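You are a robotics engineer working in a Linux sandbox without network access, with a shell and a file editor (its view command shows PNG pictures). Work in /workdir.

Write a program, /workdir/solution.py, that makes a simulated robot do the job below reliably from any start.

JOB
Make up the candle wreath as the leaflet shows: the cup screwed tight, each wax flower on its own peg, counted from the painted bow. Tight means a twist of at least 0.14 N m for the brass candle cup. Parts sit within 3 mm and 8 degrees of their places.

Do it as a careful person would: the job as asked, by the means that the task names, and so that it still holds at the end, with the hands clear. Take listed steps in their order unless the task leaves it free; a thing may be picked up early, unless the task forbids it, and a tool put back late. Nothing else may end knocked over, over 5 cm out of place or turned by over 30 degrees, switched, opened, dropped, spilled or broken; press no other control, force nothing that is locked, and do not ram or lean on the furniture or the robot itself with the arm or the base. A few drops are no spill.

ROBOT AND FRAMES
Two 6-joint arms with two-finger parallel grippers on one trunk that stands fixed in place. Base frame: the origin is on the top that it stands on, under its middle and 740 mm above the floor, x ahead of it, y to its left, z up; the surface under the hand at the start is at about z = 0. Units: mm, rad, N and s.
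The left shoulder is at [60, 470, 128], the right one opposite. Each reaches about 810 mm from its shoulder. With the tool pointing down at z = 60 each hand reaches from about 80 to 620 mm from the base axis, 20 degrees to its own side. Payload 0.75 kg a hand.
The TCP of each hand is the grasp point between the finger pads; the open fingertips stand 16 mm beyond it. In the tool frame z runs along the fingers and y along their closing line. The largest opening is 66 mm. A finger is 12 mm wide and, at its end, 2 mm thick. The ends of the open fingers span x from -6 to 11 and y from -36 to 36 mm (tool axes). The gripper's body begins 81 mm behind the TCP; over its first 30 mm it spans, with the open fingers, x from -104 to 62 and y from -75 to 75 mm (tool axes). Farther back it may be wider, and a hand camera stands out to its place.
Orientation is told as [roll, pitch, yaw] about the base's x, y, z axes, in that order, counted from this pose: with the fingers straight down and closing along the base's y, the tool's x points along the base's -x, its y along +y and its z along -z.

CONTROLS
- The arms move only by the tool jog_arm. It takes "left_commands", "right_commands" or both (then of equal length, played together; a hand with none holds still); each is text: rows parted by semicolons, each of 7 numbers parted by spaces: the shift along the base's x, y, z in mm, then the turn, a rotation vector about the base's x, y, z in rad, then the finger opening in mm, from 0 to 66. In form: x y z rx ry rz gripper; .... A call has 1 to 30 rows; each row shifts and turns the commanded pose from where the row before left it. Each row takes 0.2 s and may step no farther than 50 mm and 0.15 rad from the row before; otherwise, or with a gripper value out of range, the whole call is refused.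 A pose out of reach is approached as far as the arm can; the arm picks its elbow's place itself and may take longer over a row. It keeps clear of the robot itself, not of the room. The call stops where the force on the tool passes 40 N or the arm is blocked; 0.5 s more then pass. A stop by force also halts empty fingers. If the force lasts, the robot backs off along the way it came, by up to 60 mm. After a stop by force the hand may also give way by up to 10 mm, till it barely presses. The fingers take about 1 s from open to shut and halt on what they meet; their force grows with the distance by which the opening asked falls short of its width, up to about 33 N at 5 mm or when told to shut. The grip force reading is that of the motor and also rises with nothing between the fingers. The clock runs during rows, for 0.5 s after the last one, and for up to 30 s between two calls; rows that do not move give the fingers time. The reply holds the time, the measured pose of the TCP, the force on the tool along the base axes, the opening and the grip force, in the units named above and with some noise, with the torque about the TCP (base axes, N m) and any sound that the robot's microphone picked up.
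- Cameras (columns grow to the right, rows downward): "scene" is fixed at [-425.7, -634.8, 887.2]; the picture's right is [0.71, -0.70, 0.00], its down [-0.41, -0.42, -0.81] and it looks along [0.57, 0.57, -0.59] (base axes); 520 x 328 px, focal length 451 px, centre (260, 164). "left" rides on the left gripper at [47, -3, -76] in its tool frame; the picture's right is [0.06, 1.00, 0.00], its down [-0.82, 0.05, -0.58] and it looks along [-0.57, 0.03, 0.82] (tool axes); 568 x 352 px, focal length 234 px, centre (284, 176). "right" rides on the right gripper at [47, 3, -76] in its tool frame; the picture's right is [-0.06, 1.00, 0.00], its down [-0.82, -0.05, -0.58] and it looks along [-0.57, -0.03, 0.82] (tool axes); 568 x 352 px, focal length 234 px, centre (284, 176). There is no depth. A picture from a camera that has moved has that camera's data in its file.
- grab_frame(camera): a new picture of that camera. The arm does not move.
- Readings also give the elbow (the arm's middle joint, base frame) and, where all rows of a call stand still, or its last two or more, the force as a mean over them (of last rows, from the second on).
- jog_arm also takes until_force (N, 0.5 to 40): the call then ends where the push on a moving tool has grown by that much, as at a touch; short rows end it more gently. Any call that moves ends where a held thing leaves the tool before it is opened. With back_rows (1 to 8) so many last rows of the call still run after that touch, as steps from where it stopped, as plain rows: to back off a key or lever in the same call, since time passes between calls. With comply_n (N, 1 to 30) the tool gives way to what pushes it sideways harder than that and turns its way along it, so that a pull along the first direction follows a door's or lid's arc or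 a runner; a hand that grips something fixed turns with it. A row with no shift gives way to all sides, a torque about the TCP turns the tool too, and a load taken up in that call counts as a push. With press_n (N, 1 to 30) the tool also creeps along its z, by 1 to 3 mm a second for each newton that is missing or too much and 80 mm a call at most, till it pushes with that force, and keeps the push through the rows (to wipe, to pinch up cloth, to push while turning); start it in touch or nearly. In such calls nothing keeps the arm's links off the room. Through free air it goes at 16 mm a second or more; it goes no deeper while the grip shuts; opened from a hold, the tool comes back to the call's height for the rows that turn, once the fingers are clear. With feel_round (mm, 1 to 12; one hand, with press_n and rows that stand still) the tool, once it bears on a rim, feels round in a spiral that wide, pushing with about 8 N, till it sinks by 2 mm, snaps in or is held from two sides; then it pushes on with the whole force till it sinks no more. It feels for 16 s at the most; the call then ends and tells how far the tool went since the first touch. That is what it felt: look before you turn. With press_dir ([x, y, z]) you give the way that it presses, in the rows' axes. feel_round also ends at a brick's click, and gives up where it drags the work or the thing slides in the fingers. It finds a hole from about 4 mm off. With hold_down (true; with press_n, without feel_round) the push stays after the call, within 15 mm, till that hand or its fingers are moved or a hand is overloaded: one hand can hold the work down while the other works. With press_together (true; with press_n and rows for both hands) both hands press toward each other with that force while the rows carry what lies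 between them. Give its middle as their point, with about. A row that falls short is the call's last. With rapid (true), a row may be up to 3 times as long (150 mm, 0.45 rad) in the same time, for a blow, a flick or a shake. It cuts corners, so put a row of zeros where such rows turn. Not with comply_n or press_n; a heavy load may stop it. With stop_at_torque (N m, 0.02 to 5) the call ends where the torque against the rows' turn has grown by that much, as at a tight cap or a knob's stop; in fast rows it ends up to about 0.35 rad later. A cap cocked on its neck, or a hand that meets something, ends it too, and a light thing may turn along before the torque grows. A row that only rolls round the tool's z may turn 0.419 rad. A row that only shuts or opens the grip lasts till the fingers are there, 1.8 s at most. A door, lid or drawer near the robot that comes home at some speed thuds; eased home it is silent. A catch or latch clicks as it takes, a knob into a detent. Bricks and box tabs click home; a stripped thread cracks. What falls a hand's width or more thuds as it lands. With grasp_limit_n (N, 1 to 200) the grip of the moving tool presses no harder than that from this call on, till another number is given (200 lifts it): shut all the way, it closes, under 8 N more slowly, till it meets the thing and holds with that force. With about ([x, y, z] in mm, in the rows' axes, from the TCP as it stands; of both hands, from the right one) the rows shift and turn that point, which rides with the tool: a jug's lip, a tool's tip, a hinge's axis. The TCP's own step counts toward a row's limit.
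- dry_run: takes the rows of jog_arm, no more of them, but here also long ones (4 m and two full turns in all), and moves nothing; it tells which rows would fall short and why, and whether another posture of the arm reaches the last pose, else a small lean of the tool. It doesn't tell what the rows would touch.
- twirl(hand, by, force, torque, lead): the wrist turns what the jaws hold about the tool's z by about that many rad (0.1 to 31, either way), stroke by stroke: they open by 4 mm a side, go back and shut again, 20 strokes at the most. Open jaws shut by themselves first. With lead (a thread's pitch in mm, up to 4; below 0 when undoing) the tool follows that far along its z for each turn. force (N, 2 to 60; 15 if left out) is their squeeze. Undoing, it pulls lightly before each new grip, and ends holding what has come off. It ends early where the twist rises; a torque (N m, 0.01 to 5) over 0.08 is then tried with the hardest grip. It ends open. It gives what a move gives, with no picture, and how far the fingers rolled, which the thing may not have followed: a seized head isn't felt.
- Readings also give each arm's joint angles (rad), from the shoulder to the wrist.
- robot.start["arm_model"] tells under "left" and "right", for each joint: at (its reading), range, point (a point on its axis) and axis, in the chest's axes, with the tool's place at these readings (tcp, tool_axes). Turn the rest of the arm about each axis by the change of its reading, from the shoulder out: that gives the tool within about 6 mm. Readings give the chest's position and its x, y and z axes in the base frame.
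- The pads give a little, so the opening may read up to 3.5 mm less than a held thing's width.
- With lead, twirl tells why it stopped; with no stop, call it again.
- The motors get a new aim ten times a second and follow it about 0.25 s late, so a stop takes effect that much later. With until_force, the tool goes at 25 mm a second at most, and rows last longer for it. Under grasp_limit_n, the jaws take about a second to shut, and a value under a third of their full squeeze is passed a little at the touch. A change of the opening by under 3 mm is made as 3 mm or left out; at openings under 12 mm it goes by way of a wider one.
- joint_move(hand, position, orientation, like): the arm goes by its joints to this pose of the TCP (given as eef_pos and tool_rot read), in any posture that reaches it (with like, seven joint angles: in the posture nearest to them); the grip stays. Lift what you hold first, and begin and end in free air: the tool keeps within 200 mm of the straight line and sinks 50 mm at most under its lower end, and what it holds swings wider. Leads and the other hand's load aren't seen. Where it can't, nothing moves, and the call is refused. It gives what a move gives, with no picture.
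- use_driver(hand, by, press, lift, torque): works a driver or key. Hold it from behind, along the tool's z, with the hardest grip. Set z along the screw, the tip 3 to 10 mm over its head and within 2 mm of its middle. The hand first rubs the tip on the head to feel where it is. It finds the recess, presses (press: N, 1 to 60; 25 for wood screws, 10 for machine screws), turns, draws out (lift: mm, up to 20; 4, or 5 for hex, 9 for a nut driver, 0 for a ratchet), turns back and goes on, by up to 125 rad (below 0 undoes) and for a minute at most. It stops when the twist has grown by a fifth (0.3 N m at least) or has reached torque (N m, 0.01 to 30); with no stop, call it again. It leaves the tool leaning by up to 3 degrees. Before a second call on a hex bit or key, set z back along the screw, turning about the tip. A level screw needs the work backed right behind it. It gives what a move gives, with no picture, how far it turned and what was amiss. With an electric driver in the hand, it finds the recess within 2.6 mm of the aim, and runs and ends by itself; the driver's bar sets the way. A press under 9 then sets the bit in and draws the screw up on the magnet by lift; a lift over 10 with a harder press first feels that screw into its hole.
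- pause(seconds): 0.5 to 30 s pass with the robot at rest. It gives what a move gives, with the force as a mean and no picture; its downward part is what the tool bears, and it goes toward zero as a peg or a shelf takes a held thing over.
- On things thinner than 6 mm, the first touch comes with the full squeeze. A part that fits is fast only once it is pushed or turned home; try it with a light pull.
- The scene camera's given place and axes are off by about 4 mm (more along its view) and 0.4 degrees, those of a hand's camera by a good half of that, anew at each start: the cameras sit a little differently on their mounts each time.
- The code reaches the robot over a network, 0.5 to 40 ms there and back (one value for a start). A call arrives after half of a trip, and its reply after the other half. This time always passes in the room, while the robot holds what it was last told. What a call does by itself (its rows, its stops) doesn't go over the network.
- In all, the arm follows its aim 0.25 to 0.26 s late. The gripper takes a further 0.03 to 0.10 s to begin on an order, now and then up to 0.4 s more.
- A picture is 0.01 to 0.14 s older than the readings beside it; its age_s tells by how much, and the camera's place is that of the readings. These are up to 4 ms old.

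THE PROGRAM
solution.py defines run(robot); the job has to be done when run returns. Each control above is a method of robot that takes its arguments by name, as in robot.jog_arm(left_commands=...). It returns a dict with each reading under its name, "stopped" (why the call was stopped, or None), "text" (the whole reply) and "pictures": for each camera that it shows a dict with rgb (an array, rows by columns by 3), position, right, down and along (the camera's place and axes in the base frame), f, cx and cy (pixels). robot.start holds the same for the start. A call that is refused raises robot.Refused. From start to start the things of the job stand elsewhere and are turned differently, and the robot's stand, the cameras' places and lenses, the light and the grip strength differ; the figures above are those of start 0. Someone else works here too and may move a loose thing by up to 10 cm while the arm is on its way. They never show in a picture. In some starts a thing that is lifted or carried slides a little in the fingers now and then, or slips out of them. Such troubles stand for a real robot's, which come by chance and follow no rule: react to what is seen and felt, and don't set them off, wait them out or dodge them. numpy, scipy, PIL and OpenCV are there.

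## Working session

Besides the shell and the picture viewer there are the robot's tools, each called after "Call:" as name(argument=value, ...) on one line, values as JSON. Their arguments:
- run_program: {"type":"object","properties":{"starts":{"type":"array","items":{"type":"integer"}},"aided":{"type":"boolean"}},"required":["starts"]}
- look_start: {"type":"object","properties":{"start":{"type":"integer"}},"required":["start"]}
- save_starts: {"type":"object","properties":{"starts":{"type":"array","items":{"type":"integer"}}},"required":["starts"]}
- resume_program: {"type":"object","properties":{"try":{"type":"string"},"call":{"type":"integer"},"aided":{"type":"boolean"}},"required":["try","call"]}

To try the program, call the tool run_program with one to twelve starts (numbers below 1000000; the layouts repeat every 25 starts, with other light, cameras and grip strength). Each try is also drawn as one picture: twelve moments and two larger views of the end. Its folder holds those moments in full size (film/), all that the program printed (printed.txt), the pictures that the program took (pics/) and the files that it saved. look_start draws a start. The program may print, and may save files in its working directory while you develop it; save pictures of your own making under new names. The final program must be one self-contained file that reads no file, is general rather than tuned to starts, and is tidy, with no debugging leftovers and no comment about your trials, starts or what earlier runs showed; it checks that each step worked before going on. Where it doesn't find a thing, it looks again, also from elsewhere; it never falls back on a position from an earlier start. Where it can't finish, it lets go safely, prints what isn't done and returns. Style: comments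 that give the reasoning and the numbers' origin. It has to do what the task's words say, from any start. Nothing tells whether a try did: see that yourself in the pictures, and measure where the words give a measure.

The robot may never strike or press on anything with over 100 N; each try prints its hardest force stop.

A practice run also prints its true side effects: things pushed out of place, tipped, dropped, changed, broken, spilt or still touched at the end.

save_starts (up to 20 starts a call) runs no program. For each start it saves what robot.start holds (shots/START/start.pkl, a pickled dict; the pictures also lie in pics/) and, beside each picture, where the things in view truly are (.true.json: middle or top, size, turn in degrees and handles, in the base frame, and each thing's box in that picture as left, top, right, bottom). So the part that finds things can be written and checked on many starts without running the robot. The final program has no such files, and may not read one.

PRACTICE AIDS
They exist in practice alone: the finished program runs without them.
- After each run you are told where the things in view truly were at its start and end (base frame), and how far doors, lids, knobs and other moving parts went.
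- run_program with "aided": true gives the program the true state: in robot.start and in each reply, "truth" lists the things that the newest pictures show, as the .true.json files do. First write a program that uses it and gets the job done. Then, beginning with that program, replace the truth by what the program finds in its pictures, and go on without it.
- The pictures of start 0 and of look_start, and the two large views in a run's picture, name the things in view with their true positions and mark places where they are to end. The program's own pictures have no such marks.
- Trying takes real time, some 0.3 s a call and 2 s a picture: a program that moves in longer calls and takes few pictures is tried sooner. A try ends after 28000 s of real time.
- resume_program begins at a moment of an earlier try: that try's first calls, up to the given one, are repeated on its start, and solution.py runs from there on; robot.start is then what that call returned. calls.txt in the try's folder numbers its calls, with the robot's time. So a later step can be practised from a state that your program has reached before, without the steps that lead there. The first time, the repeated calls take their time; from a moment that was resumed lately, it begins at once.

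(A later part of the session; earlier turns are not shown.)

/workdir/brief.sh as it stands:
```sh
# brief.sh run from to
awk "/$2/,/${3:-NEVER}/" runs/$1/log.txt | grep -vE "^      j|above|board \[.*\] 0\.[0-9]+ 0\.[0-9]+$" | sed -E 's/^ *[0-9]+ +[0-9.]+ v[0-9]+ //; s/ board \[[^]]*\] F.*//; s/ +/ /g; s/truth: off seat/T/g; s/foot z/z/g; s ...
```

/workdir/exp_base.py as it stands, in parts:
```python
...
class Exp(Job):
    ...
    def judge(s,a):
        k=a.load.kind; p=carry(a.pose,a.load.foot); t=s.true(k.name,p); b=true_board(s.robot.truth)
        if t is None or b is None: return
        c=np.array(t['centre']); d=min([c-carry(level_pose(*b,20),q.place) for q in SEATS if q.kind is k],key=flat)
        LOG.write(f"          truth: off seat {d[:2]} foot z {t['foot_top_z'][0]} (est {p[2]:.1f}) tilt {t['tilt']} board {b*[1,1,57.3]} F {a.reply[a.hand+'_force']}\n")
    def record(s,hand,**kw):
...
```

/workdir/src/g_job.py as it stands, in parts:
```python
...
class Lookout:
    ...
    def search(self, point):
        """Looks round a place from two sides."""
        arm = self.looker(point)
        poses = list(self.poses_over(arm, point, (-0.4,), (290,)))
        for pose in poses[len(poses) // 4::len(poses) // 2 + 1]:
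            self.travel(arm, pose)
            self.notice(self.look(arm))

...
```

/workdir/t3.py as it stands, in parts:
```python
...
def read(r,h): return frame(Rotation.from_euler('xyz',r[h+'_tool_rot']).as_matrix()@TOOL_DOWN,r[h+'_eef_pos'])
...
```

```bash
cd /workdir && grep -vE "^      j" runs/027_start12/log.txt | awk '/PLAN succulent on peg 8/{n++} n==1' | sed -E 's/^ *[0-9]+ +[0-9.]+ //; s/ board \[[^]]*\] F/ F/; s/ +/ /g; s/truth: off seat/T/' | grep -v "down" | head -30 | cut -c1-110; cat > stat.py <<'E'
import re,sys,glob
import numpy as np
for f in sorted(glob.glob(f'runs/{sys.argv[1]}*/log.txt')):
    L=open(f).read().split('\n'); out=[]; cur=None
    for l in L:
        m=re.search(r'PLAN (\w+)',l)
        if m: cur=[m[1][:3],[]]; out.append(cur)
        m=re.search(r' (down|firm) \[(.*?)\]',l)
        if m and cur:
            z=float(m[2].split()[2])
            if m[1]=='down': d=z
            else: cur[1].append(f'{d:.0f}' if abs(d-z)<1 else f'{d:.0f}>{z:.0f}')
    print(f.split('/')[1],' '.join(f"{n}:{','.join(h)}" for n,h in out))
E
python3 stat.py '02[67]'
```

```text
v68 PLAN succulent on peg 8 right -0.30 2.65 direct
v69 above 0.72 [ 0.21 -1.03 0. ] 1.20 0.94
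v70 above 0.72 [ 0.53 -0.52 0. ] 1.20 0.93
v70 straddle [-0.66 -0.32 0.38] [-1.16 0.58 0.12]
v71 beside [0.11 0.23 2.04] 0.93
v72 held [-4.97 -0.44 18.2 ] 0.94 34.90
 T [ -27.5 -107.77] foot z 0.0 (est 1.2) tilt 0 F [-0.9, -1.3, 3.0]
v73 slide [0.95 0.76 0.27] 0.94 34.70
 T [ -0.95 -56.81] foot z 72.0 (est 77.6) tilt 7 F [1.3, 1.4, 2.9]
v73 board [-1. 1. 0.] 0.85 0.48
v73 seat [-0.52 0.46 0. ]
v73 hover [ 1.86 -0.91 8.04] [ 0.61 -0.46 0.46]
 T [2.05 0.19] foot z 21.0 (est 28.0) tilt 9 F [1.8, 2.4, -0.1]
v73 firm [1.65 0.25 5.58]
 T [2.05 1.19] foot z 18.0 (est 25.6) tilt 9 F [-0.1, -1.2, 9.4]
v73 hover [ 0.72 -0.03 8.82] [ 0.63 0.43 -0.17]
 T [2.05 1.19] foot z 22.0 (est 28.8) tilt 9 F [3.1, 6.9, 2.3]
v73 firm [ 0.33 -0.02 5.13]
 T [1.05 1.19] foot z 19.0 (est 25.1) tilt 8 F [1.6, 3.4, 9.5]
v73 hover [ 0.4 -0.3 9.95] [0.18 0.29 0.27]
 T [3.05 0.19] foot z 23.0 (est 29.9) tilt 9 F [2.2, 1.3, 2.3]
v73 firm [-1.19 1.12 5.77]
 T [2.05 1.19] foot z 19.0 (est 25.8) tilt 11 F [1.8, 5.0, 9.2]
v73 hover [1.69 0.44 8.06] [ 0.09 -0.09 0.06]
 T [1.05 2.19] foot z 21.0 (est 28.1) tilt 12 F [5.6, 9.5, 2.5]
v73 firm [1.57 1.41 4.69]
 T [1.05 2.19] foot z 18.0 (est 24.7) tilt 11 F [4.5, 7.1, 9.7]
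v73 hover [-0.75 -0.52 8.65] [ 0.5 -0.47 0.28]
 T [3.37 2.45] foot z 22.0 (est 28.7) tilt 12 F [4.0, 10.6, 3.9]
v73 firm [-1.59 0.22 5.58]
026_start10 cup:3 dai:-1 suc:-2 peo:-1 suc:0 ros:-1 ros:-0 blo:-0 peo:-1 suc:-2 suc:2 dri:2 can:1 can: can:0
026_start11 cup: cup: cup: cup: cup: cup: cup: cup:
026_start12 cup:-0 suc:0 dai:-2 ros:1 peo:-2 blo: ros:2 suc:0 suc:0 peo:4>-2 blo: blo: blo: blo: blo: blo: blo:-1 dri:1 can:1
026_start13 cup:-1 peo:0 suc:-0 dai:-1 ros:13
026_start8 cup:-0 cup:-1 peo:0 dai:-5 suc:-1 suc:1 ros:-4 ros:0 ros:1 blo:-3 suc:-0 suc:9>2 peo:-0 peo:1 dri:1 can: can: can: can: can:
026_start9 cup:-0 ros:-0 suc:2 blo:5>-2 dai:-0 peo:-2 suc:-1 suc:-0 peo:-1 ros:-2 dri: dri:1 can: can:0
027_start11 cup:-1 cup:-1 suc:0 peo:0 ros:-0 dai:5>-1 suc:2 peo:5,5>-1 suc:-0 blo:1 ros:-0 dri:1 can:1
027_start12 cup:-0 suc:2 dai:0 ros:1 peo:-2 blo: ros:-1 suc: suc:6,5,6,6>5,8>6,6,8>7,10,6 peo:4>-3 suc:0 suc:1 blo:-0 dri:1 can:0
027_start13 cup:-1 peo:8>2 suc:-1 dai:6>-1 suc:0 ros:-0 blo:1 suc:-1 ros:7>1 peo:-0 dri:1 can:-1
027_start18 cup:2 peo:-1 dai:-1 suc:0 suc:-0 ros:0 ros:-0 blo:-0 suc:-3 peo:-1 dri:1 can:-0
027_start8 cup:0 cup:1 peo:-0 dai:-3 suc:-0 suc:1 ros:-2 ros:-0 ros:2 blo:-2 suc:-3 suc:1 peo:-1 peo:1 dri:1
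```

```bash
cd /workdir; ls; wc -l src/*.py; cat src/a_geom.py src/b_things.py src/c_view.py
```

```text
ba.py
ba0.pkl
ba2.py
base.py
brief.sh
col.py
dense.py
ed.py
exp.py
exp_base.py
exp_full.py
exp_survey.py
fit.py
fr.py
leafchk.py
lib.py
lib0.py
mk.sh
mont.py
obs.pkl
old
pics
runs
shots
solution.py
src
start0
stat.py
t1.py
t10.py
t11.py
t12.py
t13.py
t14.py
t15.py
t16.py
t17.py
t18.py
t19.py
t2.py
t20.py
t21.py
t22.py
t23.py
t24.py
t25.py
t26.py
t27.py
t28.py
t3.py
t30.py
t31.py
t32.py
t33.py
t34.py
t35.py
t36.py
t37.py
t38.py
t39.py
t4.py
t40.py
t41.py
t42.py
t5.py
t6.py
t7.py
t8.py
t9.py
truths.py
v
  123 src/a_geom.py
  131 src/b_things.py
  108 src/c_view.py
  246 src/d_find.py
  275 src/e_arm.py
   61 src/f_plan.py
  214 src/g_job.py
  355 src/h_work.py
 1513 total
import itertools
from contextlib import suppress
from functools import cached_property

import cv2
import numpy as np
from scipy.spatial.transform import Rotation

HANDS = ("left", "right")
UP = np.array([0.0, 0.0, 1.0])
TOOL_DOWN = np.diag([-1.0, 1.0, -1.0])  # the tool's axes at roll = pitch = yaw = 0


# ------------------------------------------------------------------ geometry

def turn(vector):
    return Rotation.from_rotvec(vector).as_matrix()


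def turn_vector(matrix):
    return Rotation.from_matrix(matrix).as_rotvec()


def about(axis, angle):
    """Rotation about the x (0), y (1) or z (2) axis."""
    c, s = np.cos(angle), np.sin(angle)
    i, j = (axis + 1) % 3, (axis + 2) % 3
    m = np.eye(3)
    m[i, i], m[j, j], m[i, j], m[j, i] = c, c, -s, s
    return m


def frame(rotation, position):
    m = np.eye(4)
    m[:3, :3], m[:3, 3] = rotation, position
    return m


def shifted(pose, shift):
    return frame(pose[:3, :3], pose[:3, 3] + shift)


def inverse(pose):
    return frame(pose[:3, :3].T, -pose[:3, :3].T @ pose[:3, 3])


def carry(pose, points):
    return np.asarray(points, float) @ pose[:3, :3].T + pose[:3, 3]


def gap(pose, goal):
    """Shift and rotation vector, in the outer frame's axes, from pose to goal."""
    return np.r_[goal[:3, 3] - pose[:3, 3], turn_vector(goal[:3, :3] @ pose[:3, :3].T)]


def nudged(pose, step):
    return frame(turn(step[3:]) @ pose[:3, :3], pose[:3, 3] + step[:3])


def tool_pose(position, yaw, lean=0.0):
    """Fingers down, closing line level. The camera looks toward the heading `yaw`;
    a positive lean tips the fingers that way too, so the wrist stays behind."""
    return frame(about(2, yaw) @ about(1, -lean) @ TOOL_DOWN, position)


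def yaw_and_lean(pose):
    yaw = np.arctan2(-pose[0, 1], pose[1, 1])
    along = about(2, -yaw) @ pose[:3, 2]
    return yaw, np.arctan2(along[0], -along[2])


def wrap(angle):
    return (angle + np.pi) % (2 * np.pi) - np.pi


def circle(radius, z=0.0, count=24):
    a = np.linspace(0, 2 * np.pi, count, endpoint=False)
    return np.c_[radius * np.cos(a), radius * np.sin(a), np.full(count, z)]


def flat(vector):
    return float(np.hypot(vector[0], vector[1]))


class Linkage:
    """One arm in closed form: waist, shoulder, elbow and a roll-pitch-roll wrist."""

    def __init__(self, start, hand):
        model = start["arm_model"][hand]
        points = np.array(model["point"]) + start["chest position"]
        tcp = np.array(model["tcp"]) + start["chest position"]
        self.shoulder = points[1]
        self.upper = np.linalg.norm(points[3] - points[1])
        self.fore = np.linalg.norm(points[5] - points[3])
        self.hand = np.linalg.norm(tcp - points[5])
        # Entry 2 of the model is a joint that this arm lacks. The pitch joints' zeros
        # differ from those used here; the roll joints' ranges are symmetric.
        used = [0, 1, 3, 4, 5, 6]
        here = self.joints(frame(np.array(model["tool_axes"]).T, tcp))
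        zero = (here - np.array(model["at"])[used]) * [0, 1, 1, 0, 1, 0]
        self.low, self.high = np.array(model["range"])[used].T + zero

    def stretch(self, pose):
        """Distance from the shoulder to the wrist."""
        return np.linalg.norm(pose[:3, 3] - self.hand * pose[:3, 2] - self.shoulder)

    def joints(self, pose):
        x, y, z = pose[:3, 3] - self.hand * pose[:3, 2] - self.shoulder
        waist, out = np.arctan2(y, x), np.hypot(x, y)
        far = min(np.hypot(out, z), self.upper + self.fore - 1e-3)
        at_shoulder = np.arccos(np.clip((far**2 + self.upper**2 - self.fore**2) / (2 * far * self.upper), -1, 1))
        at_elbow = np.arccos(np.clip((self.upper**2 + self.fore**2 - far**2) / (2 * self.upper * self.fore), -1, 1))
        shoulder, elbow = np.arctan2(out, z) - at_shoulder, np.pi / 2 - at_elbow
        forearm = about(2, waist) @ about(1, shoulder + elbow)
        m = forearm.T @ np.c_[pose[:3, 2], pose[:3, 1], -pose[:3, 0]]
        return np.array([waist, shoulder, elbow, np.arctan2(m[1, 0], -m[2, 0]),
                         np.arccos(np.clip(m[0, 0], -1, 1)), np.arctan2(m[0, 1], m[0, 2])])

    def pose(self, q):
        forearm = about(2, q[0]) @ about(1, q[1] + q[2])
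        wrist = self.shoulder + about(2, q[0]) @ about(1, q[1]) @ UP * self.upper + forearm[:, 0] * self.fore
        m = forearm @ about(0, q[3]) @ about(1, q[4]) @ about(0, q[5])
        return frame(np.c_[-m[:, 2], m[:, 1], m[:, 0]], wrist + m[:, 0] * self.hand)


# ------------------------------------------------------------------ the kit

class Kind:
    """A kind of part, as a body of revolution. `profile` lists (radius, height) from the foot up,
    `grip` is the TCP's height over the foot, and `colour` is (red, yellow) as View counts them.
    Turned parts have `rims`: the circles (radius, height) that show as edges from above."""

    def __init__(self, name, profile, grip, colour, rims=()):
        self.name, self.rims, self.grip, self.colour = name, rims, grip, np.array(colour)
        self.radius, self.height = np.max(profile, axis=0)
        self.outline = np.concatenate([circle(radius, z) for radius, z in profile])
        self.opening, self.release = min(66.0, 2 * self.radius + 20), min(66.0, 2 * self.radius + 11)
        self.face = self.height * (1.0 if rims else 0.6)  # the height of what shows from above


ROSE = Kind("rose", [(16.3, 0), (19.4, 25), (17.6, 30), (7, 39.5)], 20.0, (0.76, -0.42))
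PEONY = Kind("peony", [(16.1, 0), (19.2, 14), (18, 20), (5.5, 31.5)], 20.0, (0.02, -0.79))
SUCCULENT = Kind("succulent", [(15.4, 0), (17.5, 12), (17, 15), (4.5, 29.5)], 20.0, (-0.56, 0.13))
DAISY = Kind("daisy", [(16.7, 0), (19.5, 13), (18.9, 16), (6, 20.5)], 20.0, (0.26, 0.24))
BLOSSOM = Kind("blossom", [(13.7, 0), (17.6, 10), (17.4, 20), (6, 23.5)], 20.0, (-0.59, -0.61))
CUP = Kind("cup", [(10, 0), (23, 10), (23, 26)], 24.0, (0.10, 0.42), [(22.7, 25), (19.5, 23), (19.3, 13)])
RING = Kind("drip ring", [(29, 0), (29, 12)], 19.5, (-0.18, -0.32), [(28.8, 11), (19.6, 10.5), (19.4, 0)])
CANDLE = Kind("candle", [(19, 0), (19, 68)], 50.0, (-0.14, -0.17), [(19, 66), (17.3, 68.5)])
STUD = Kind("stud", [(3, 0), (3, 9)], 0.0, (0, 0), [(2.8, 8)])
RING_BORE, WICK = 19.5, 10.0
FLOWERS = (ROSE, PEONY, SUCCULENT, DAISY, BLOSSOM)
KINDS = FLOWERS + (CUP, RING, CANDLE)

# The board's frame has its origin on its top at the stud, and x toward the bow.
BOARD_TOP, BOARD_RADIUS, PEG_HEIGHT = 20.0, 104.0, 9.0
PEG_ANGLES = np.radians(38.0 + 35.5 * np.arange(9))
PEGS = np.c_[77.1 * np.cos(PEG_ANGLES), 77.1 * np.sin(PEG_ANGLES), np.zeros(9)]
BOW = np.array([(r * np.cos(a), r * np.sin(a), 0) for r in (76, 82, 88) for a in (-0.16, -0.08, 0, 0.08, 0.16)])


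def level_pose(x, y, yaw, z=0.0):
    return frame(about(2, yaw), [x, y, z])


def place_of(pose):
    return np.r_[pose[:2, 3], np.arctan2(pose[1, 0], pose[0, 0])]


class Seat:
    """Where a part's foot belongs in the board's frame. It meets its peg or bore `entry` mm higher."""

    def __init__(self, name, kind, place, entry):
        self.name, self.kind, self.place, self.entry = name, kind, np.array(place, float), entry


# The leaflet's flowers, counter-clockwise from the bow as seen from above.
PEG_SEATS = [Seat(f"{kind.name} on peg {k + 1}", kind, PEGS[k], PEG_HEIGHT) for k, kind in enumerate(
    (ROSE, SUCCULENT, PEONY, DAISY, SUCCULENT, ROSE, BLOSSOM, SUCCULENT, PEONY))]
CUP_SEAT = Seat("cup on the stud", CUP, (0, 0, 4.0), 5.0)  # on the thread's start, 3.5 turns from home
RING_SEAT = Seat("drip ring on the cup", RING, (0, 0, 26.5), 0.0)
CANDLE_SEAT = Seat("candle in the cup", CANDLE, (0, 0, 15.0), 23.5)
SEATS = [CUP_SEAT, *PEG_SEATS, RING_SEAT, CANDLE_SEAT]

# The leaflet's frame has its origin in the middle of its front edge, and x toward its back.
LEAFLET_HALF, LEAFLET_DEPTH, LEAFLET_TOP, LEAFLET_SLANT = 210.0, 193.0, 265.0, np.radians(30.0)


class Part:
    """A loose part. Its credit grows with each picture that shows it, and falls with each that should."""

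    def __init__(self, kind, foot, credit=1.0):
        self.kind, self.foot, self.credit = kind, np.array(foot, float), credit


class Room:
    """What is known to stand on the table, and how near the arm comes to it."""

    # The robot's own pedestals as upright cylinders (x, y, radius, top), and its camera pole.
    PEDESTALS = [(0, 0, 45, 60), (60, 470, 110, 45), (60, 470, 75, 200), (60, -470, 110, 45), (60, -470, 75, 200)]
    POLE = np.array([-175.0, 0.0, 575.0])

    def __init__(self):
        self.board = self.leaflet = None
        self.loose, self.fitted = [], []
        self.swing = 0.0  # the hand's preferred yaw; it changes so that an approach that failed isn't just repeated
        self.handled = False  # until a part has been lifted, none can have fallen on the board

    def foot(self, seat):
        return carry(self.board, seat.place)

    def wanted(self, kind):
        return sum(seat.kind is kind and seat not in self.fitted for seat in SEATS)

    def missing(self, kind):
        return self.wanted(kind) > sum(part.kind is kind for part in self.loose)

    def on_table(self, foot):
        """On the part of the table that is kept clear for work, and not on the robot."""
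        return foot[0] > -15 and -430 < foot[1] < 750 and self.clearance(foot[None] - UP * 60, np.array(self.PEDESTALS)) > 0

    def posts(self, without=None):
        """Everything round, as upright cylinders."""
        parts = [part for part in self.loose if part is not without]
        posts = list(self.PEDESTALS)
        if self.board is not None:
            parts += [Part(seat.kind, self.foot(seat)) for seat in self.fitted if seat is not without]
            posts.append((*self.board[:2, 3], BOARD_RADIUS, BOARD_TOP - 8))
            posts += [(*self.foot(seat)[:2], 4, BOARD_TOP + PEG_HEIGHT)
                      for seat in PEG_SEATS if seat is not without]
        return np.array(posts + [(*part.foot[:2], part.kind.radius, part.foot[2] + part.kind.height) for part in parts])

    @property
    def cruise(self):
        """The height at which fingertips and load pass over the candle, the tallest part, wherever it stands."""
        return CANDLE.height + WICK + 14 + (self.foot(CANDLE_SEAT)[2] if CANDLE_SEAT in self.fitted else 0)

    @property
    def wall(self):
        """A wall may stand on the left, beyond the parts and the left pedestal."""
        return max([575.0] + [part.foot[1] + 150 for part in self.loose])

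    def clearance(self, points, posts):
        """The least distance from these points to anything."""
        aside = np.hypot(points[:, :1] - posts[:, 0], points[:, 1:2] - posts[:, 1]) - posts[:, 2]
        least = np.maximum(aside, points[:, 2:] - posts[:, 3]).min(initial=np.inf)
        along = np.clip(points @ self.POLE / (self.POLE @ self.POLE), 0, 1)
        pole = np.linalg.norm(points - np.outer(along, self.POLE), axis=1).min() - 35
        least = min(least, pole, self.wall - points[:, 1].max())
        if self.leaflet is not None:
            x, y, z = carry(inverse(self.leaflet), points).T
            face = z * np.sin(LEAFLET_SLANT) - x * np.cos(LEAFLET_SLANT)
            outside = np.max([face, x - LEAFLET_DEPTH, np.abs(y) - LEAFLET_HALF, z - LEAFLET_TOP], axis=0)
            least = min(least, outside.min() - 5)
        return least


# ------------------------------------------------------------------ pictures

def camera_pose(picture):
    axes = Rotation.from_matrix(np.c_[picture["right"], picture["down"], picture["along"]]).as_matrix()
    return frame(axes, picture["position"])


def blur(image, sigma):
    return cv2.GaussianBlur(np.asarray(image, np.float32), (0, 0), sigma)


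class View:
    """A picture, where it was taken from, and its colours.

    Colours are log ratios less those of the table's wood in the same picture:
    red = ln(R/G), yellow = ln(G/B), light = ln(brightness). That cancels exposure
    and colour cast, and shadows change only `light`."""

    def __init__(self, picture, pose):
        self.pose = pose
        self.focal = picture["f"]
        self.middle = np.array([picture["cx"], picture["cy"]]) - 0.5  # pixel centres at whole numbers
        rgb = blur(picture["rgb"], 0.6) + 8  # 8 keeps the grain of dark pixels in bounds
        red, yellow = np.log(rgb[..., 0] / rgb[..., 1]), np.log(rgb[..., 1] / rgb[..., 2])
        light = np.log(rgb.mean(2))
        wood = (red > 0.05) & (red < 0.45) & (yellow > 0.25) & (yellow < 0.65) & (light > 4.3)
        if wood.sum() < 500:
            wood[:] = True
        self.red, self.yellow, self.light = (c - np.median(c[wood]) for c in (red, yellow, light))
        self.free = np.ones(light.shape, np.uint8)  # 0 where the hand or its load is in the way

    def project(self, points):
        local = (np.asarray(points, float) - self.pose[:3, 3]) @ self.pose[:3, :3]
        return self.middle + self.focal * local[..., :2] / np.maximum(local[..., 2:], 1.0)

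    def on_plane(self, pixels, z):
        """Where the rays through these pixels meet the level plane at height z."""
        pixels = np.asarray(pixels, float)
        rays = np.concatenate([(pixels - self.middle) / self.focal, np.ones_like(pixels[..., :1])], -1)
        rays = rays @ self.pose[:3, :3].T
        return self.pose[:3, 3] + rays * (z - self.pose[2, 3]) / np.minimum(rays[..., 2:], -1e-3)

    def scale(self, points):
        """Pixels for each mm at these points."""
        return self.focal / np.maximum((points - self.pose[:3, 3]) @ self.pose[:3, 2], 1.0)

    def sample(self, image, points):
        """The image at a table of points in space; 0 outside the picture."""
        at = np.clip(self.project(points), -9, 9999).astype(np.float32)
        return cv2.remap(np.asarray(image, np.float32), at[..., 0], at[..., 1], cv2.INTER_LINEAR)

    def shape(self, points, margin=0):
        """Mask of the convex outline of the points, widened by `margin` pixels."""
        mask = np.zeros_like(self.free)
        at = np.clip(self.project(points), -20000, 20000).astype(np.float32)
        cv2.fillConvexPoly(mask, np.round(cv2.convexHull(at) * 16).astype(np.int32), 1, shift=4)
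        return cv2.dilate(mask, np.ones((2 * margin + 1,) * 2, np.uint8)) > 0

    def hide(self, points, margin):
        self.free[self.shape(points, margin)] = 0

    def share(self, points):
        """The share of these points that is in plain view."""
        return self.sample(self.free, points[None]).mean()

    def slant(self, point):
        """How far from straight down the camera sees this point, in rad."""
        return np.arctan2(flat(point - self.pose[:3, 3]), self.pose[2, 3] - point[2])

    def coloured(self, kind):
        """The pixels nearer to this kind's colour than to wood, to grey or to any other kind's."""
        if kind in (RING, CANDLE):  # both are pale, and differ from wood much as grey things do
            return (0.6 * self.red + 0.8 * self.yellow < 0.45 * kind.colour @ [0.6, 0.8]) & (self.light > -0.45) & (
                np.hypot(self.red + 0.15, self.yellow + 0.25) < 0.25)
        if kind is CUP:  # brass mirrors the lamp
            return (self.nearest == KINDS.index(kind)) | (self.light > 0.1) & ~self.wood()
        return self.nearest == KINDS.index(kind)

    @cached_property
    def nearest(self):
        colours = [kind.colour for kind in FLOWERS + (CUP,)] + [(0, 0), (-0.2, -0.4)]
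        return np.argmin([(self.red - red) ** 2 + (self.yellow - yellow) ** 2 for red, yellow in colours], axis=0)

    @cached_property
    def edges(self):
        """How much more brightness and colour change along each of four directions (k * 45 degrees)
        than across it. It is levelled off, so that faint edges count too."""
        slopes = [[cv2.Sobel(blur(c, 0.6), cv2.CV_32F, dx, 1 - dx) for dx in (1, 0)] for c in (self.light, self.red, self.yellow)]
        along = [np.log1p(np.sqrt(sum((x * np.cos(a) + y * np.sin(a)) ** 2 for x, y in slopes)) / 0.3)
                 for a in np.arange(4) * np.pi / 4]
        return [np.float32(along[k] - along[k - 2] / 2) for k in range(4)]

    def wood(self):
        return np.hypot(self.red, self.yellow) < 0.17

    def green(self):
        return -self.red + 0.4 * self.yellow > 0.25

    def white(self):
        return (self.yellow < -0.14) & (self.yellow > -0.55) & (self.red > -0.36) & (self.red < 0.05) & (self.light > -0.4)

    def bow(self):
        return self.grey(-0.25)  # its sheen can make the dark paint nearly as light as wood

    def grey(self, lightest):
        return (self.light < lightest) & (self.red > -0.4) & (self.red < 0.1) & (self.yellow > -0.7) & (self.yellow < -0.1)
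```

```bash
cd /workdir; cat src/d_find.py
```

```text
# ------------------------------------------------------------------ finding things

def best_fit(view, model, guess, span, step):
    """Searches (x, y, yaw) within `span` of `guess` for the place where a model fits best.
    The model lists (points, evidence); evidence is an image that is positive where such a
    point may lie. The search starts at `step` (mm, rad) and refines. Returns place and score."""
    step, span = np.array([step[0], step[0], step[1]]), np.array(span, float)
    best = (np.array(guess, float), -np.inf)
    for _ in range(4):
        x, y, yaws = (c + s * np.arange(-round(h / s), round(h / s) + 1) for c, h, s in zip(best[0], span, step))
        shifts = np.array([(a, b, 0) for a in x for b in y])
        for yaw in yaws:
            for some in np.array_split(shifts, len(shifts) // 2000 + 1):
                score = sum(view.sample(evidence, some[:, None] + points @ about(2, yaw).T).mean(1)
                            for points, evidence in model)
                if score.max() > best[1]:
                    best = (np.r_[some[score.argmax(), :2], yaw], float(score.max()))
        span, step = step * (span > 0), step / 2
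    return best


def leaflet_point(across, up):
    """A point of the leaflet's face, `up` mm along its slant."""
    return up * np.sin(LEAFLET_SLANT), across, up * np.cos(LEAFLET_SLANT)


def find_leaflet(view, guess, span):
    """Its white lower margin and ends, with bare table before and beside them."""
    margin = [leaflet_point(y, up) for y in np.linspace(-205, 205, 24) for up in (4, 12)]
    ends = [leaflet_point(y, up) for y in (-205, 205) for up in np.linspace(10, 150, 8)]
    before = [(x, y, 0) for y in np.linspace(-230, 230, 24) for x in (-4, -14)]
    beside = [(x, y, 0) for y in (-226, -216, 216, 226) for x in (-4, 2, 8)]
    paper = (2.0 * view.white() - 1) * view.free * ~view.grey(-0.5)
    table = (2.0 * view.wood() - 1) * view.free * ~view.grey(-0.5)
    model = [(np.array(margin), 0.4 * paper), (np.array(ends), 0.1 * paper),
             (np.array(before), 0.3 * table), (np.array(beside), 0.2 * table)]
    place, score = best_fit(view, model, guess, span, (8.0, 0.05))
    return level_pose(*place), score


def find_board(view, room, guess, span):
    """The garland's ring on plain wood, with the dark bow, the bare pegs and the parts fitted so far.
    Returns (x, y, yaw), how well it agrees (1 at best), and how much of it is in view."""
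    free = np.float32(view.free * ~leaflet_shape(view, room))
    wood, green, white = view.wood(), view.green(), view.white()
    ring = np.concatenate([circle(r, 0, 48) @ about(2, r) for r in (71, 77.5, 84)])
    bare = np.concatenate([circle(r, 0, 20) for r in (50, 102)])
    marks = [(BOW, 0.4, view.bow())]
    for seat in PEG_SEATS + [CUP_SEAT]:
        if seat in room.fitted:
            ring = ring[np.linalg.norm(ring - seat.place, axis=1) > 24]
            marks.append((circle(seat.kind.radius - 3, seat.kind.face, 12) + seat.place, 0.15, view.coloured(seat.kind)))
        elif seat is not CUP_SEAT:
            marks.append((circle(2.5, PEG_MIDDLE, 6) + seat.place, 0.05, white))
    if len(ring):
        marks.append((ring, len(ring) / 144, 1.4 * green - 0.4 * wood))
    model = [(points + UP * BOARD_TOP, np.float32(weight * evidence * free)) for points, weight, evidence in marks]
    model.append((bare + UP * BOARD_TOP, -free * green))
    place, score = best_fit(view, model, guess, span, (8.0, 0.1))
    if span[2] >= np.pi:  # the pegs fit nearly as well one pitch on, so the yaw is searched again in small steps
        place, score = best_fit(view, model, place, (4, 4, np.pi), (2.0, 0.025))
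    seen = [view.sample(free, carry(level_pose(*place, BOARD_TOP), points)[None]).mean() for points, _, _ in marks]
    weights = [weight for _, weight, _ in marks]
    return place, score / max(np.dot(weights, seen), 0.2), np.average(seen, weights=weights)


def leaflet_shape(view, room):
    if room.leaflet is None:
        return np.zeros(view.free.shape, bool)
    corners = [leaflet_point(y, up) for y in (-LEAFLET_HALF, LEAFLET_HALF) for up in (0, LEAFLET_TOP / np.cos(LEAFLET_SLANT))]
    corners += [(LEAFLET_DEPTH, y, 0) for y in (-LEAFLET_HALF, LEAFLET_HALF)]
    return view.shape(carry(room.leaflet, corners), 2)


def match_part(view, kind, foot, span=6.0):
    """Slides a part's outline over the mask of its colour. Returns its foot there,
    how well it agrees (1 at best), and how much of it is in view."""
    inside = body = view.shape(kind.outline + foot)
    around = view.shape(kind.outline * [1.35, 1.35, 1] + foot, 1) & ~body
    if kind in (RING, CANDLE):  # only their tops are reliably pale
        inside = view.shape(circle(kind.radius, kind.height) + foot)
    if kind is RING:
        hole = view.shape(circle(RING_BORE, kind.height) + foot)
        inside, around = inside & ~hole, around | hole & view.shape(circle(RING_BORE) + foot)
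    if inside.sum() < 12 or around.sum() < 12:
        return foot, 0.0, 0.0
    evidence = (2 * np.float32(view.coloured(kind)) - 1) * view.free
    model = [(view.on_plane(np.argwhere(mask)[::mask.sum() // 700 + 1, ::-1], foot[2] + kind.face) - foot * [1, 1, 0], image)
             for mask, image in ((inside, evidence), (around, -evidence))]
    place, _ = best_fit(view, model, (*foot[:2], 0), (span, span, 0), (span / 2, 1))
    agreed, seen = np.array([[view.sample(i, (points + place)[None]).mean() for i in (image, view.free)] for points, image in model]).T
    whole = np.all(np.abs(view.project(kind.outline + foot) - view.middle) < view.middle + 2, axis=1).mean()
    return np.r_[place[:2], foot[2]], np.mean(agreed / np.maximum(seen, 0.1)), min(seen[0], seen[1] + 0.1) * whole


def find_parts(view, kind, z=0.0):
    """The feet of the parts of this kind that clearly stand at height z in this view."""
    _, _, stats, middles = cv2.connectedComponentsWithStats(np.uint8(view.coloured(kind)) * view.free)
    feet = []
    for area, middle in zip(stats[1:, cv2.CC_STAT_AREA], view.on_plane(middles[1:], z + kind.face)):
        if plain_sight(view, middle) and 0.2 < area / (np.pi * (kind.radius * view.scale(middle)) ** 2) < 4:
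            foot = match_part(view, kind, np.r_[middle[:2], z], 16.0)[0]
            foot, agreement, share = match_part(view, kind, foot)
            if share > 0.6 and agreement > (0.8 if kind in (RING, CANDLE) else 0.6) and (not kind.rims or turned(view, kind, foot)):
                feet.append(foot)
    return feet


def turned(view, kind, foot):
    """Floor, wall and marble are pale too, and the candle's top may shine like the cup. A turned
    part stands on wood or garland, and has its rims; the candle's two are the faintest."""
    ground = circle(kind.radius + 14) + foot
    wood = view.sample((view.wood() | view.green()) * view.free, ground[None]).mean()
    return wood > 0.5 * view.share(ground) and fit_rims(view, kind, foot, 6.0)[1] > (0.65 if kind is CANDLE else 1.0)


def plain_sight(view, point, slant=0.87):
    """Near and steep enough for a part to show its shape: 20 pixels across, within 50 degrees."""
    return view.scale(point) > 0.5 and view.slant(point) < slant


def find_pegs(view, points, gate):
    """Which of the pegs at these points show as white blobs within `gate` mm. Returns numbers and pixels."""
    count, labels, stats, middles = cv2.connectedComponentsWithStats(np.uint8(view.white()), connectivity=4)
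    cut = np.r_[0, labels[view.free == 0], labels[[0, -1]].ravel(), labels[:, [0, -1]].ravel()]
    whole = np.setdiff1d(np.arange(count), cut)
    numbers, pixels = [], []
    for k, (at, scale) in enumerate(zip(view.project(points), view.scale(points))):
        size = stats[whole, cv2.CC_STAT_AREA] / scale**2  # a peg shows 50 to 110 mm^2
        miss = np.where((size > 35) & (size < 170), np.linalg.norm(middles[whole] - at, axis=1) / scale, np.inf)
        if miss.min(initial=np.inf) < gate:
            numbers.append(k)
            pixels.append(middles[whole[miss.argmin()]])
    return np.array(numbers, int), np.array(pixels).reshape(-1, 2)


PEG_MIDDLE = 4.3  # the height of the middle of a chamfered peg's outline
PEG_MIDDLES = PEGS + UP * PEG_MIDDLE


def find_seat(view, board, seat):
    """The seat's place, measured on what takes the part: peg, stud, cup or ring. None if that doesn't show."""
    place = carry(board, seat.place)
    if seat in PEG_SEATS:
        _, pixels = find_pegs(view, place[None] + UP * PEG_MIDDLE, 12)
        return view.on_plane(pixels[0], place[2] + PEG_MIDDLE) - UP * PEG_MIDDLE if len(pixels) else None
    kind, height = {CUP_SEAT: (STUD, 0), RING_SEAT: (CUP, 0), CANDLE_SEAT: (RING, RING_SEAT.place[2])}[seat]
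    foot, strength = fit_rims(view, kind, board[:3, 3] + UP * height, 9.0)
    return np.r_[foot[:2], place[2]] if strength > 0.5 else None


def rim_points(view, kind, foot):
    """The points of a part's rims that the camera can see, from the part's foot."""
    eye, points = view.pose[:3, 3] - foot, []
    bore = min(radius for radius, _ in kind.rims)
    for radius, z in kind.rims:
        rim = circle(radius, z, 72)
        mouth = rim + (eye - rim) * (kind.height - 3 - z) / (eye[2] - z)  # where its rays leave a bore
        points.append(rim[(z > kind.height - 4) | (np.hypot(mouth[:, 0], mouth[:, 1]) < bore)])
    points = np.concatenate(points)
    return points[view.sample(cv2.erode(view.free, np.ones((5, 5)), borderValue=0), (points + foot)[None])[0] > 0.99]


def fit_rims(view, kind, foot, span):
    """Slides a part's rims over the picture's edges. Returns its foot there and their mean strength."""
    for reach in (span, 0.5):
        points = rim_points(view, kind, foot)
        if len(points) < 40:
            return foot, 0.0
        x, y = (view.project(foot + points + np.cross(UP, points) / 100) - view.project(foot + points)).T
        normals = np.round(np.arctan2(x, -y) / (np.pi / 4)) % 4
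        model = [(points[normals == k] + UP * foot[2], view.edges[k] * view.free * np.mean(normals == k))
                 for k in range(4) if np.any(normals == k)]
        place, strength = best_fit(view, model, (*foot[:2], 0), (reach, reach, 0), (0.5, 1))
        foot = np.r_[place[:2], foot[2]]
    return foot, strength


def measure_part(view, kind, foot):
    """The foot of a part that is known to a few mm, from a close view, and how well it agrees."""
    if kind.rims:
        return fit_rims(view, kind, foot, 7.0)
    return match_part(view, kind, match_part(view, kind, foot, 8.0)[0], 2.0)[:2]


def measure_in_depth(view, kind, foot):
    """The same for a turned part between the fingers, where the size of its rims tells its height too."""
    ray = foot + UP * kind.face - view.pose[:3, 3]
    for depths, span in ((np.arange(-8, 9, 2), 5.0), (np.arange(-1.5, 1.6, 0.5), 1.0)):
        foot, strength = max((fit_rims(view, kind, foot + ray * depth / ray[2], span) for depth in depths), key=lambda fit: fit[1])
    return foot, strength


class Calibration:
    """Kalman filter for what makes the readings untrue (six joint zeros and the camera's seat,
    for each arm) together with the board's place, against which they are measured."""

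    # Spreads before the first look: the zeros add up to the stated 2 to 6 degrees at the hand.
    ARM = np.r_[np.radians([1.2, 0.6, 0.6, 2.5, 1.7, 2.5]), [2.0, 2.0, 2.7], np.radians([0.25] * 3)]
    BOARD = np.array([40.0, 40.0, 0.3])
    JITTER = np.array([0.25] * 3 + [0.002] * 3)  # what the model leaves unexplained in one picture's pose
    NOISE = 0.3  # pixels

    def __init__(self):
        self.begin(np.zeros(3))

    def begin(self, place):
        self.state = np.r_[np.zeros(24), place]
        self.spread = np.diag(np.r_[self.ARM, self.ARM, self.BOARD] ** 2)

    def linearised(self, arm, view, numbers, x):
        """Where these pegs would show under the state and jitter x, and how that changes with x."""
        def predict(x):
            view.pose = nudged(arm.camera(view.joints, x), x[27:])
            return view.project(carry(level_pose(*x[24:27], BOARD_TOP), PEG_MIDDLES[numbers])).ravel()

        here = predict(x)
        slope = np.array([(predict(x + step) - here) / 1e-4 for step in np.eye(33) * 1e-4]).T
        view.pose = arm.camera(view.joints, self.state)
        noise = (slope[:, 27:] * self.JITTER**2) @ slope[:, 27:].T + self.NOISE**2 * np.eye(len(here))
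        return here, slope[:, :27], noise

    def information(self, arm, view, numbers):
        """What a picture of these pegs would add to the inverse of the spread."""
        _, slope, noise = self.linearised(arm, view, numbers, np.r_[self.state, np.zeros(6)])
        return slope.T @ np.linalg.solve(noise, slope)

    def learn(self, arm, view, numbers, pixels):
        """Takes in the pegs of one picture, unless too few of them agree with what is known."""
        while len(numbers) >= 5:
            state = self.state
            for _ in range(4):
                here, slope, noise = self.linearised(arm, view, numbers, np.r_[state, np.zeros(6)])
                news = pixels.ravel() - here + slope @ (state - self.state)
                weight = np.linalg.inv(slope @ self.spread @ slope.T + noise)
                gain = self.spread @ slope.T @ weight
                state = self.state + gain @ news
            odd = (np.abs(weight @ news) / np.sqrt(np.diag(weight))).reshape(-1, 2).max(1)  # in spreads
            if odd.max() < 3.5 and news @ weight @ news < 80:  # chance gives about 2 for each peg
                self.state, self.spread = state, self.spread - gain @ slope @ self.spread
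                view.pose = arm.camera(view.joints, self.state)
                return True
            numbers, pixels = (np.delete(a, odd.argmax(), axis=0) for a in (numbers, pixels))
        return False
```

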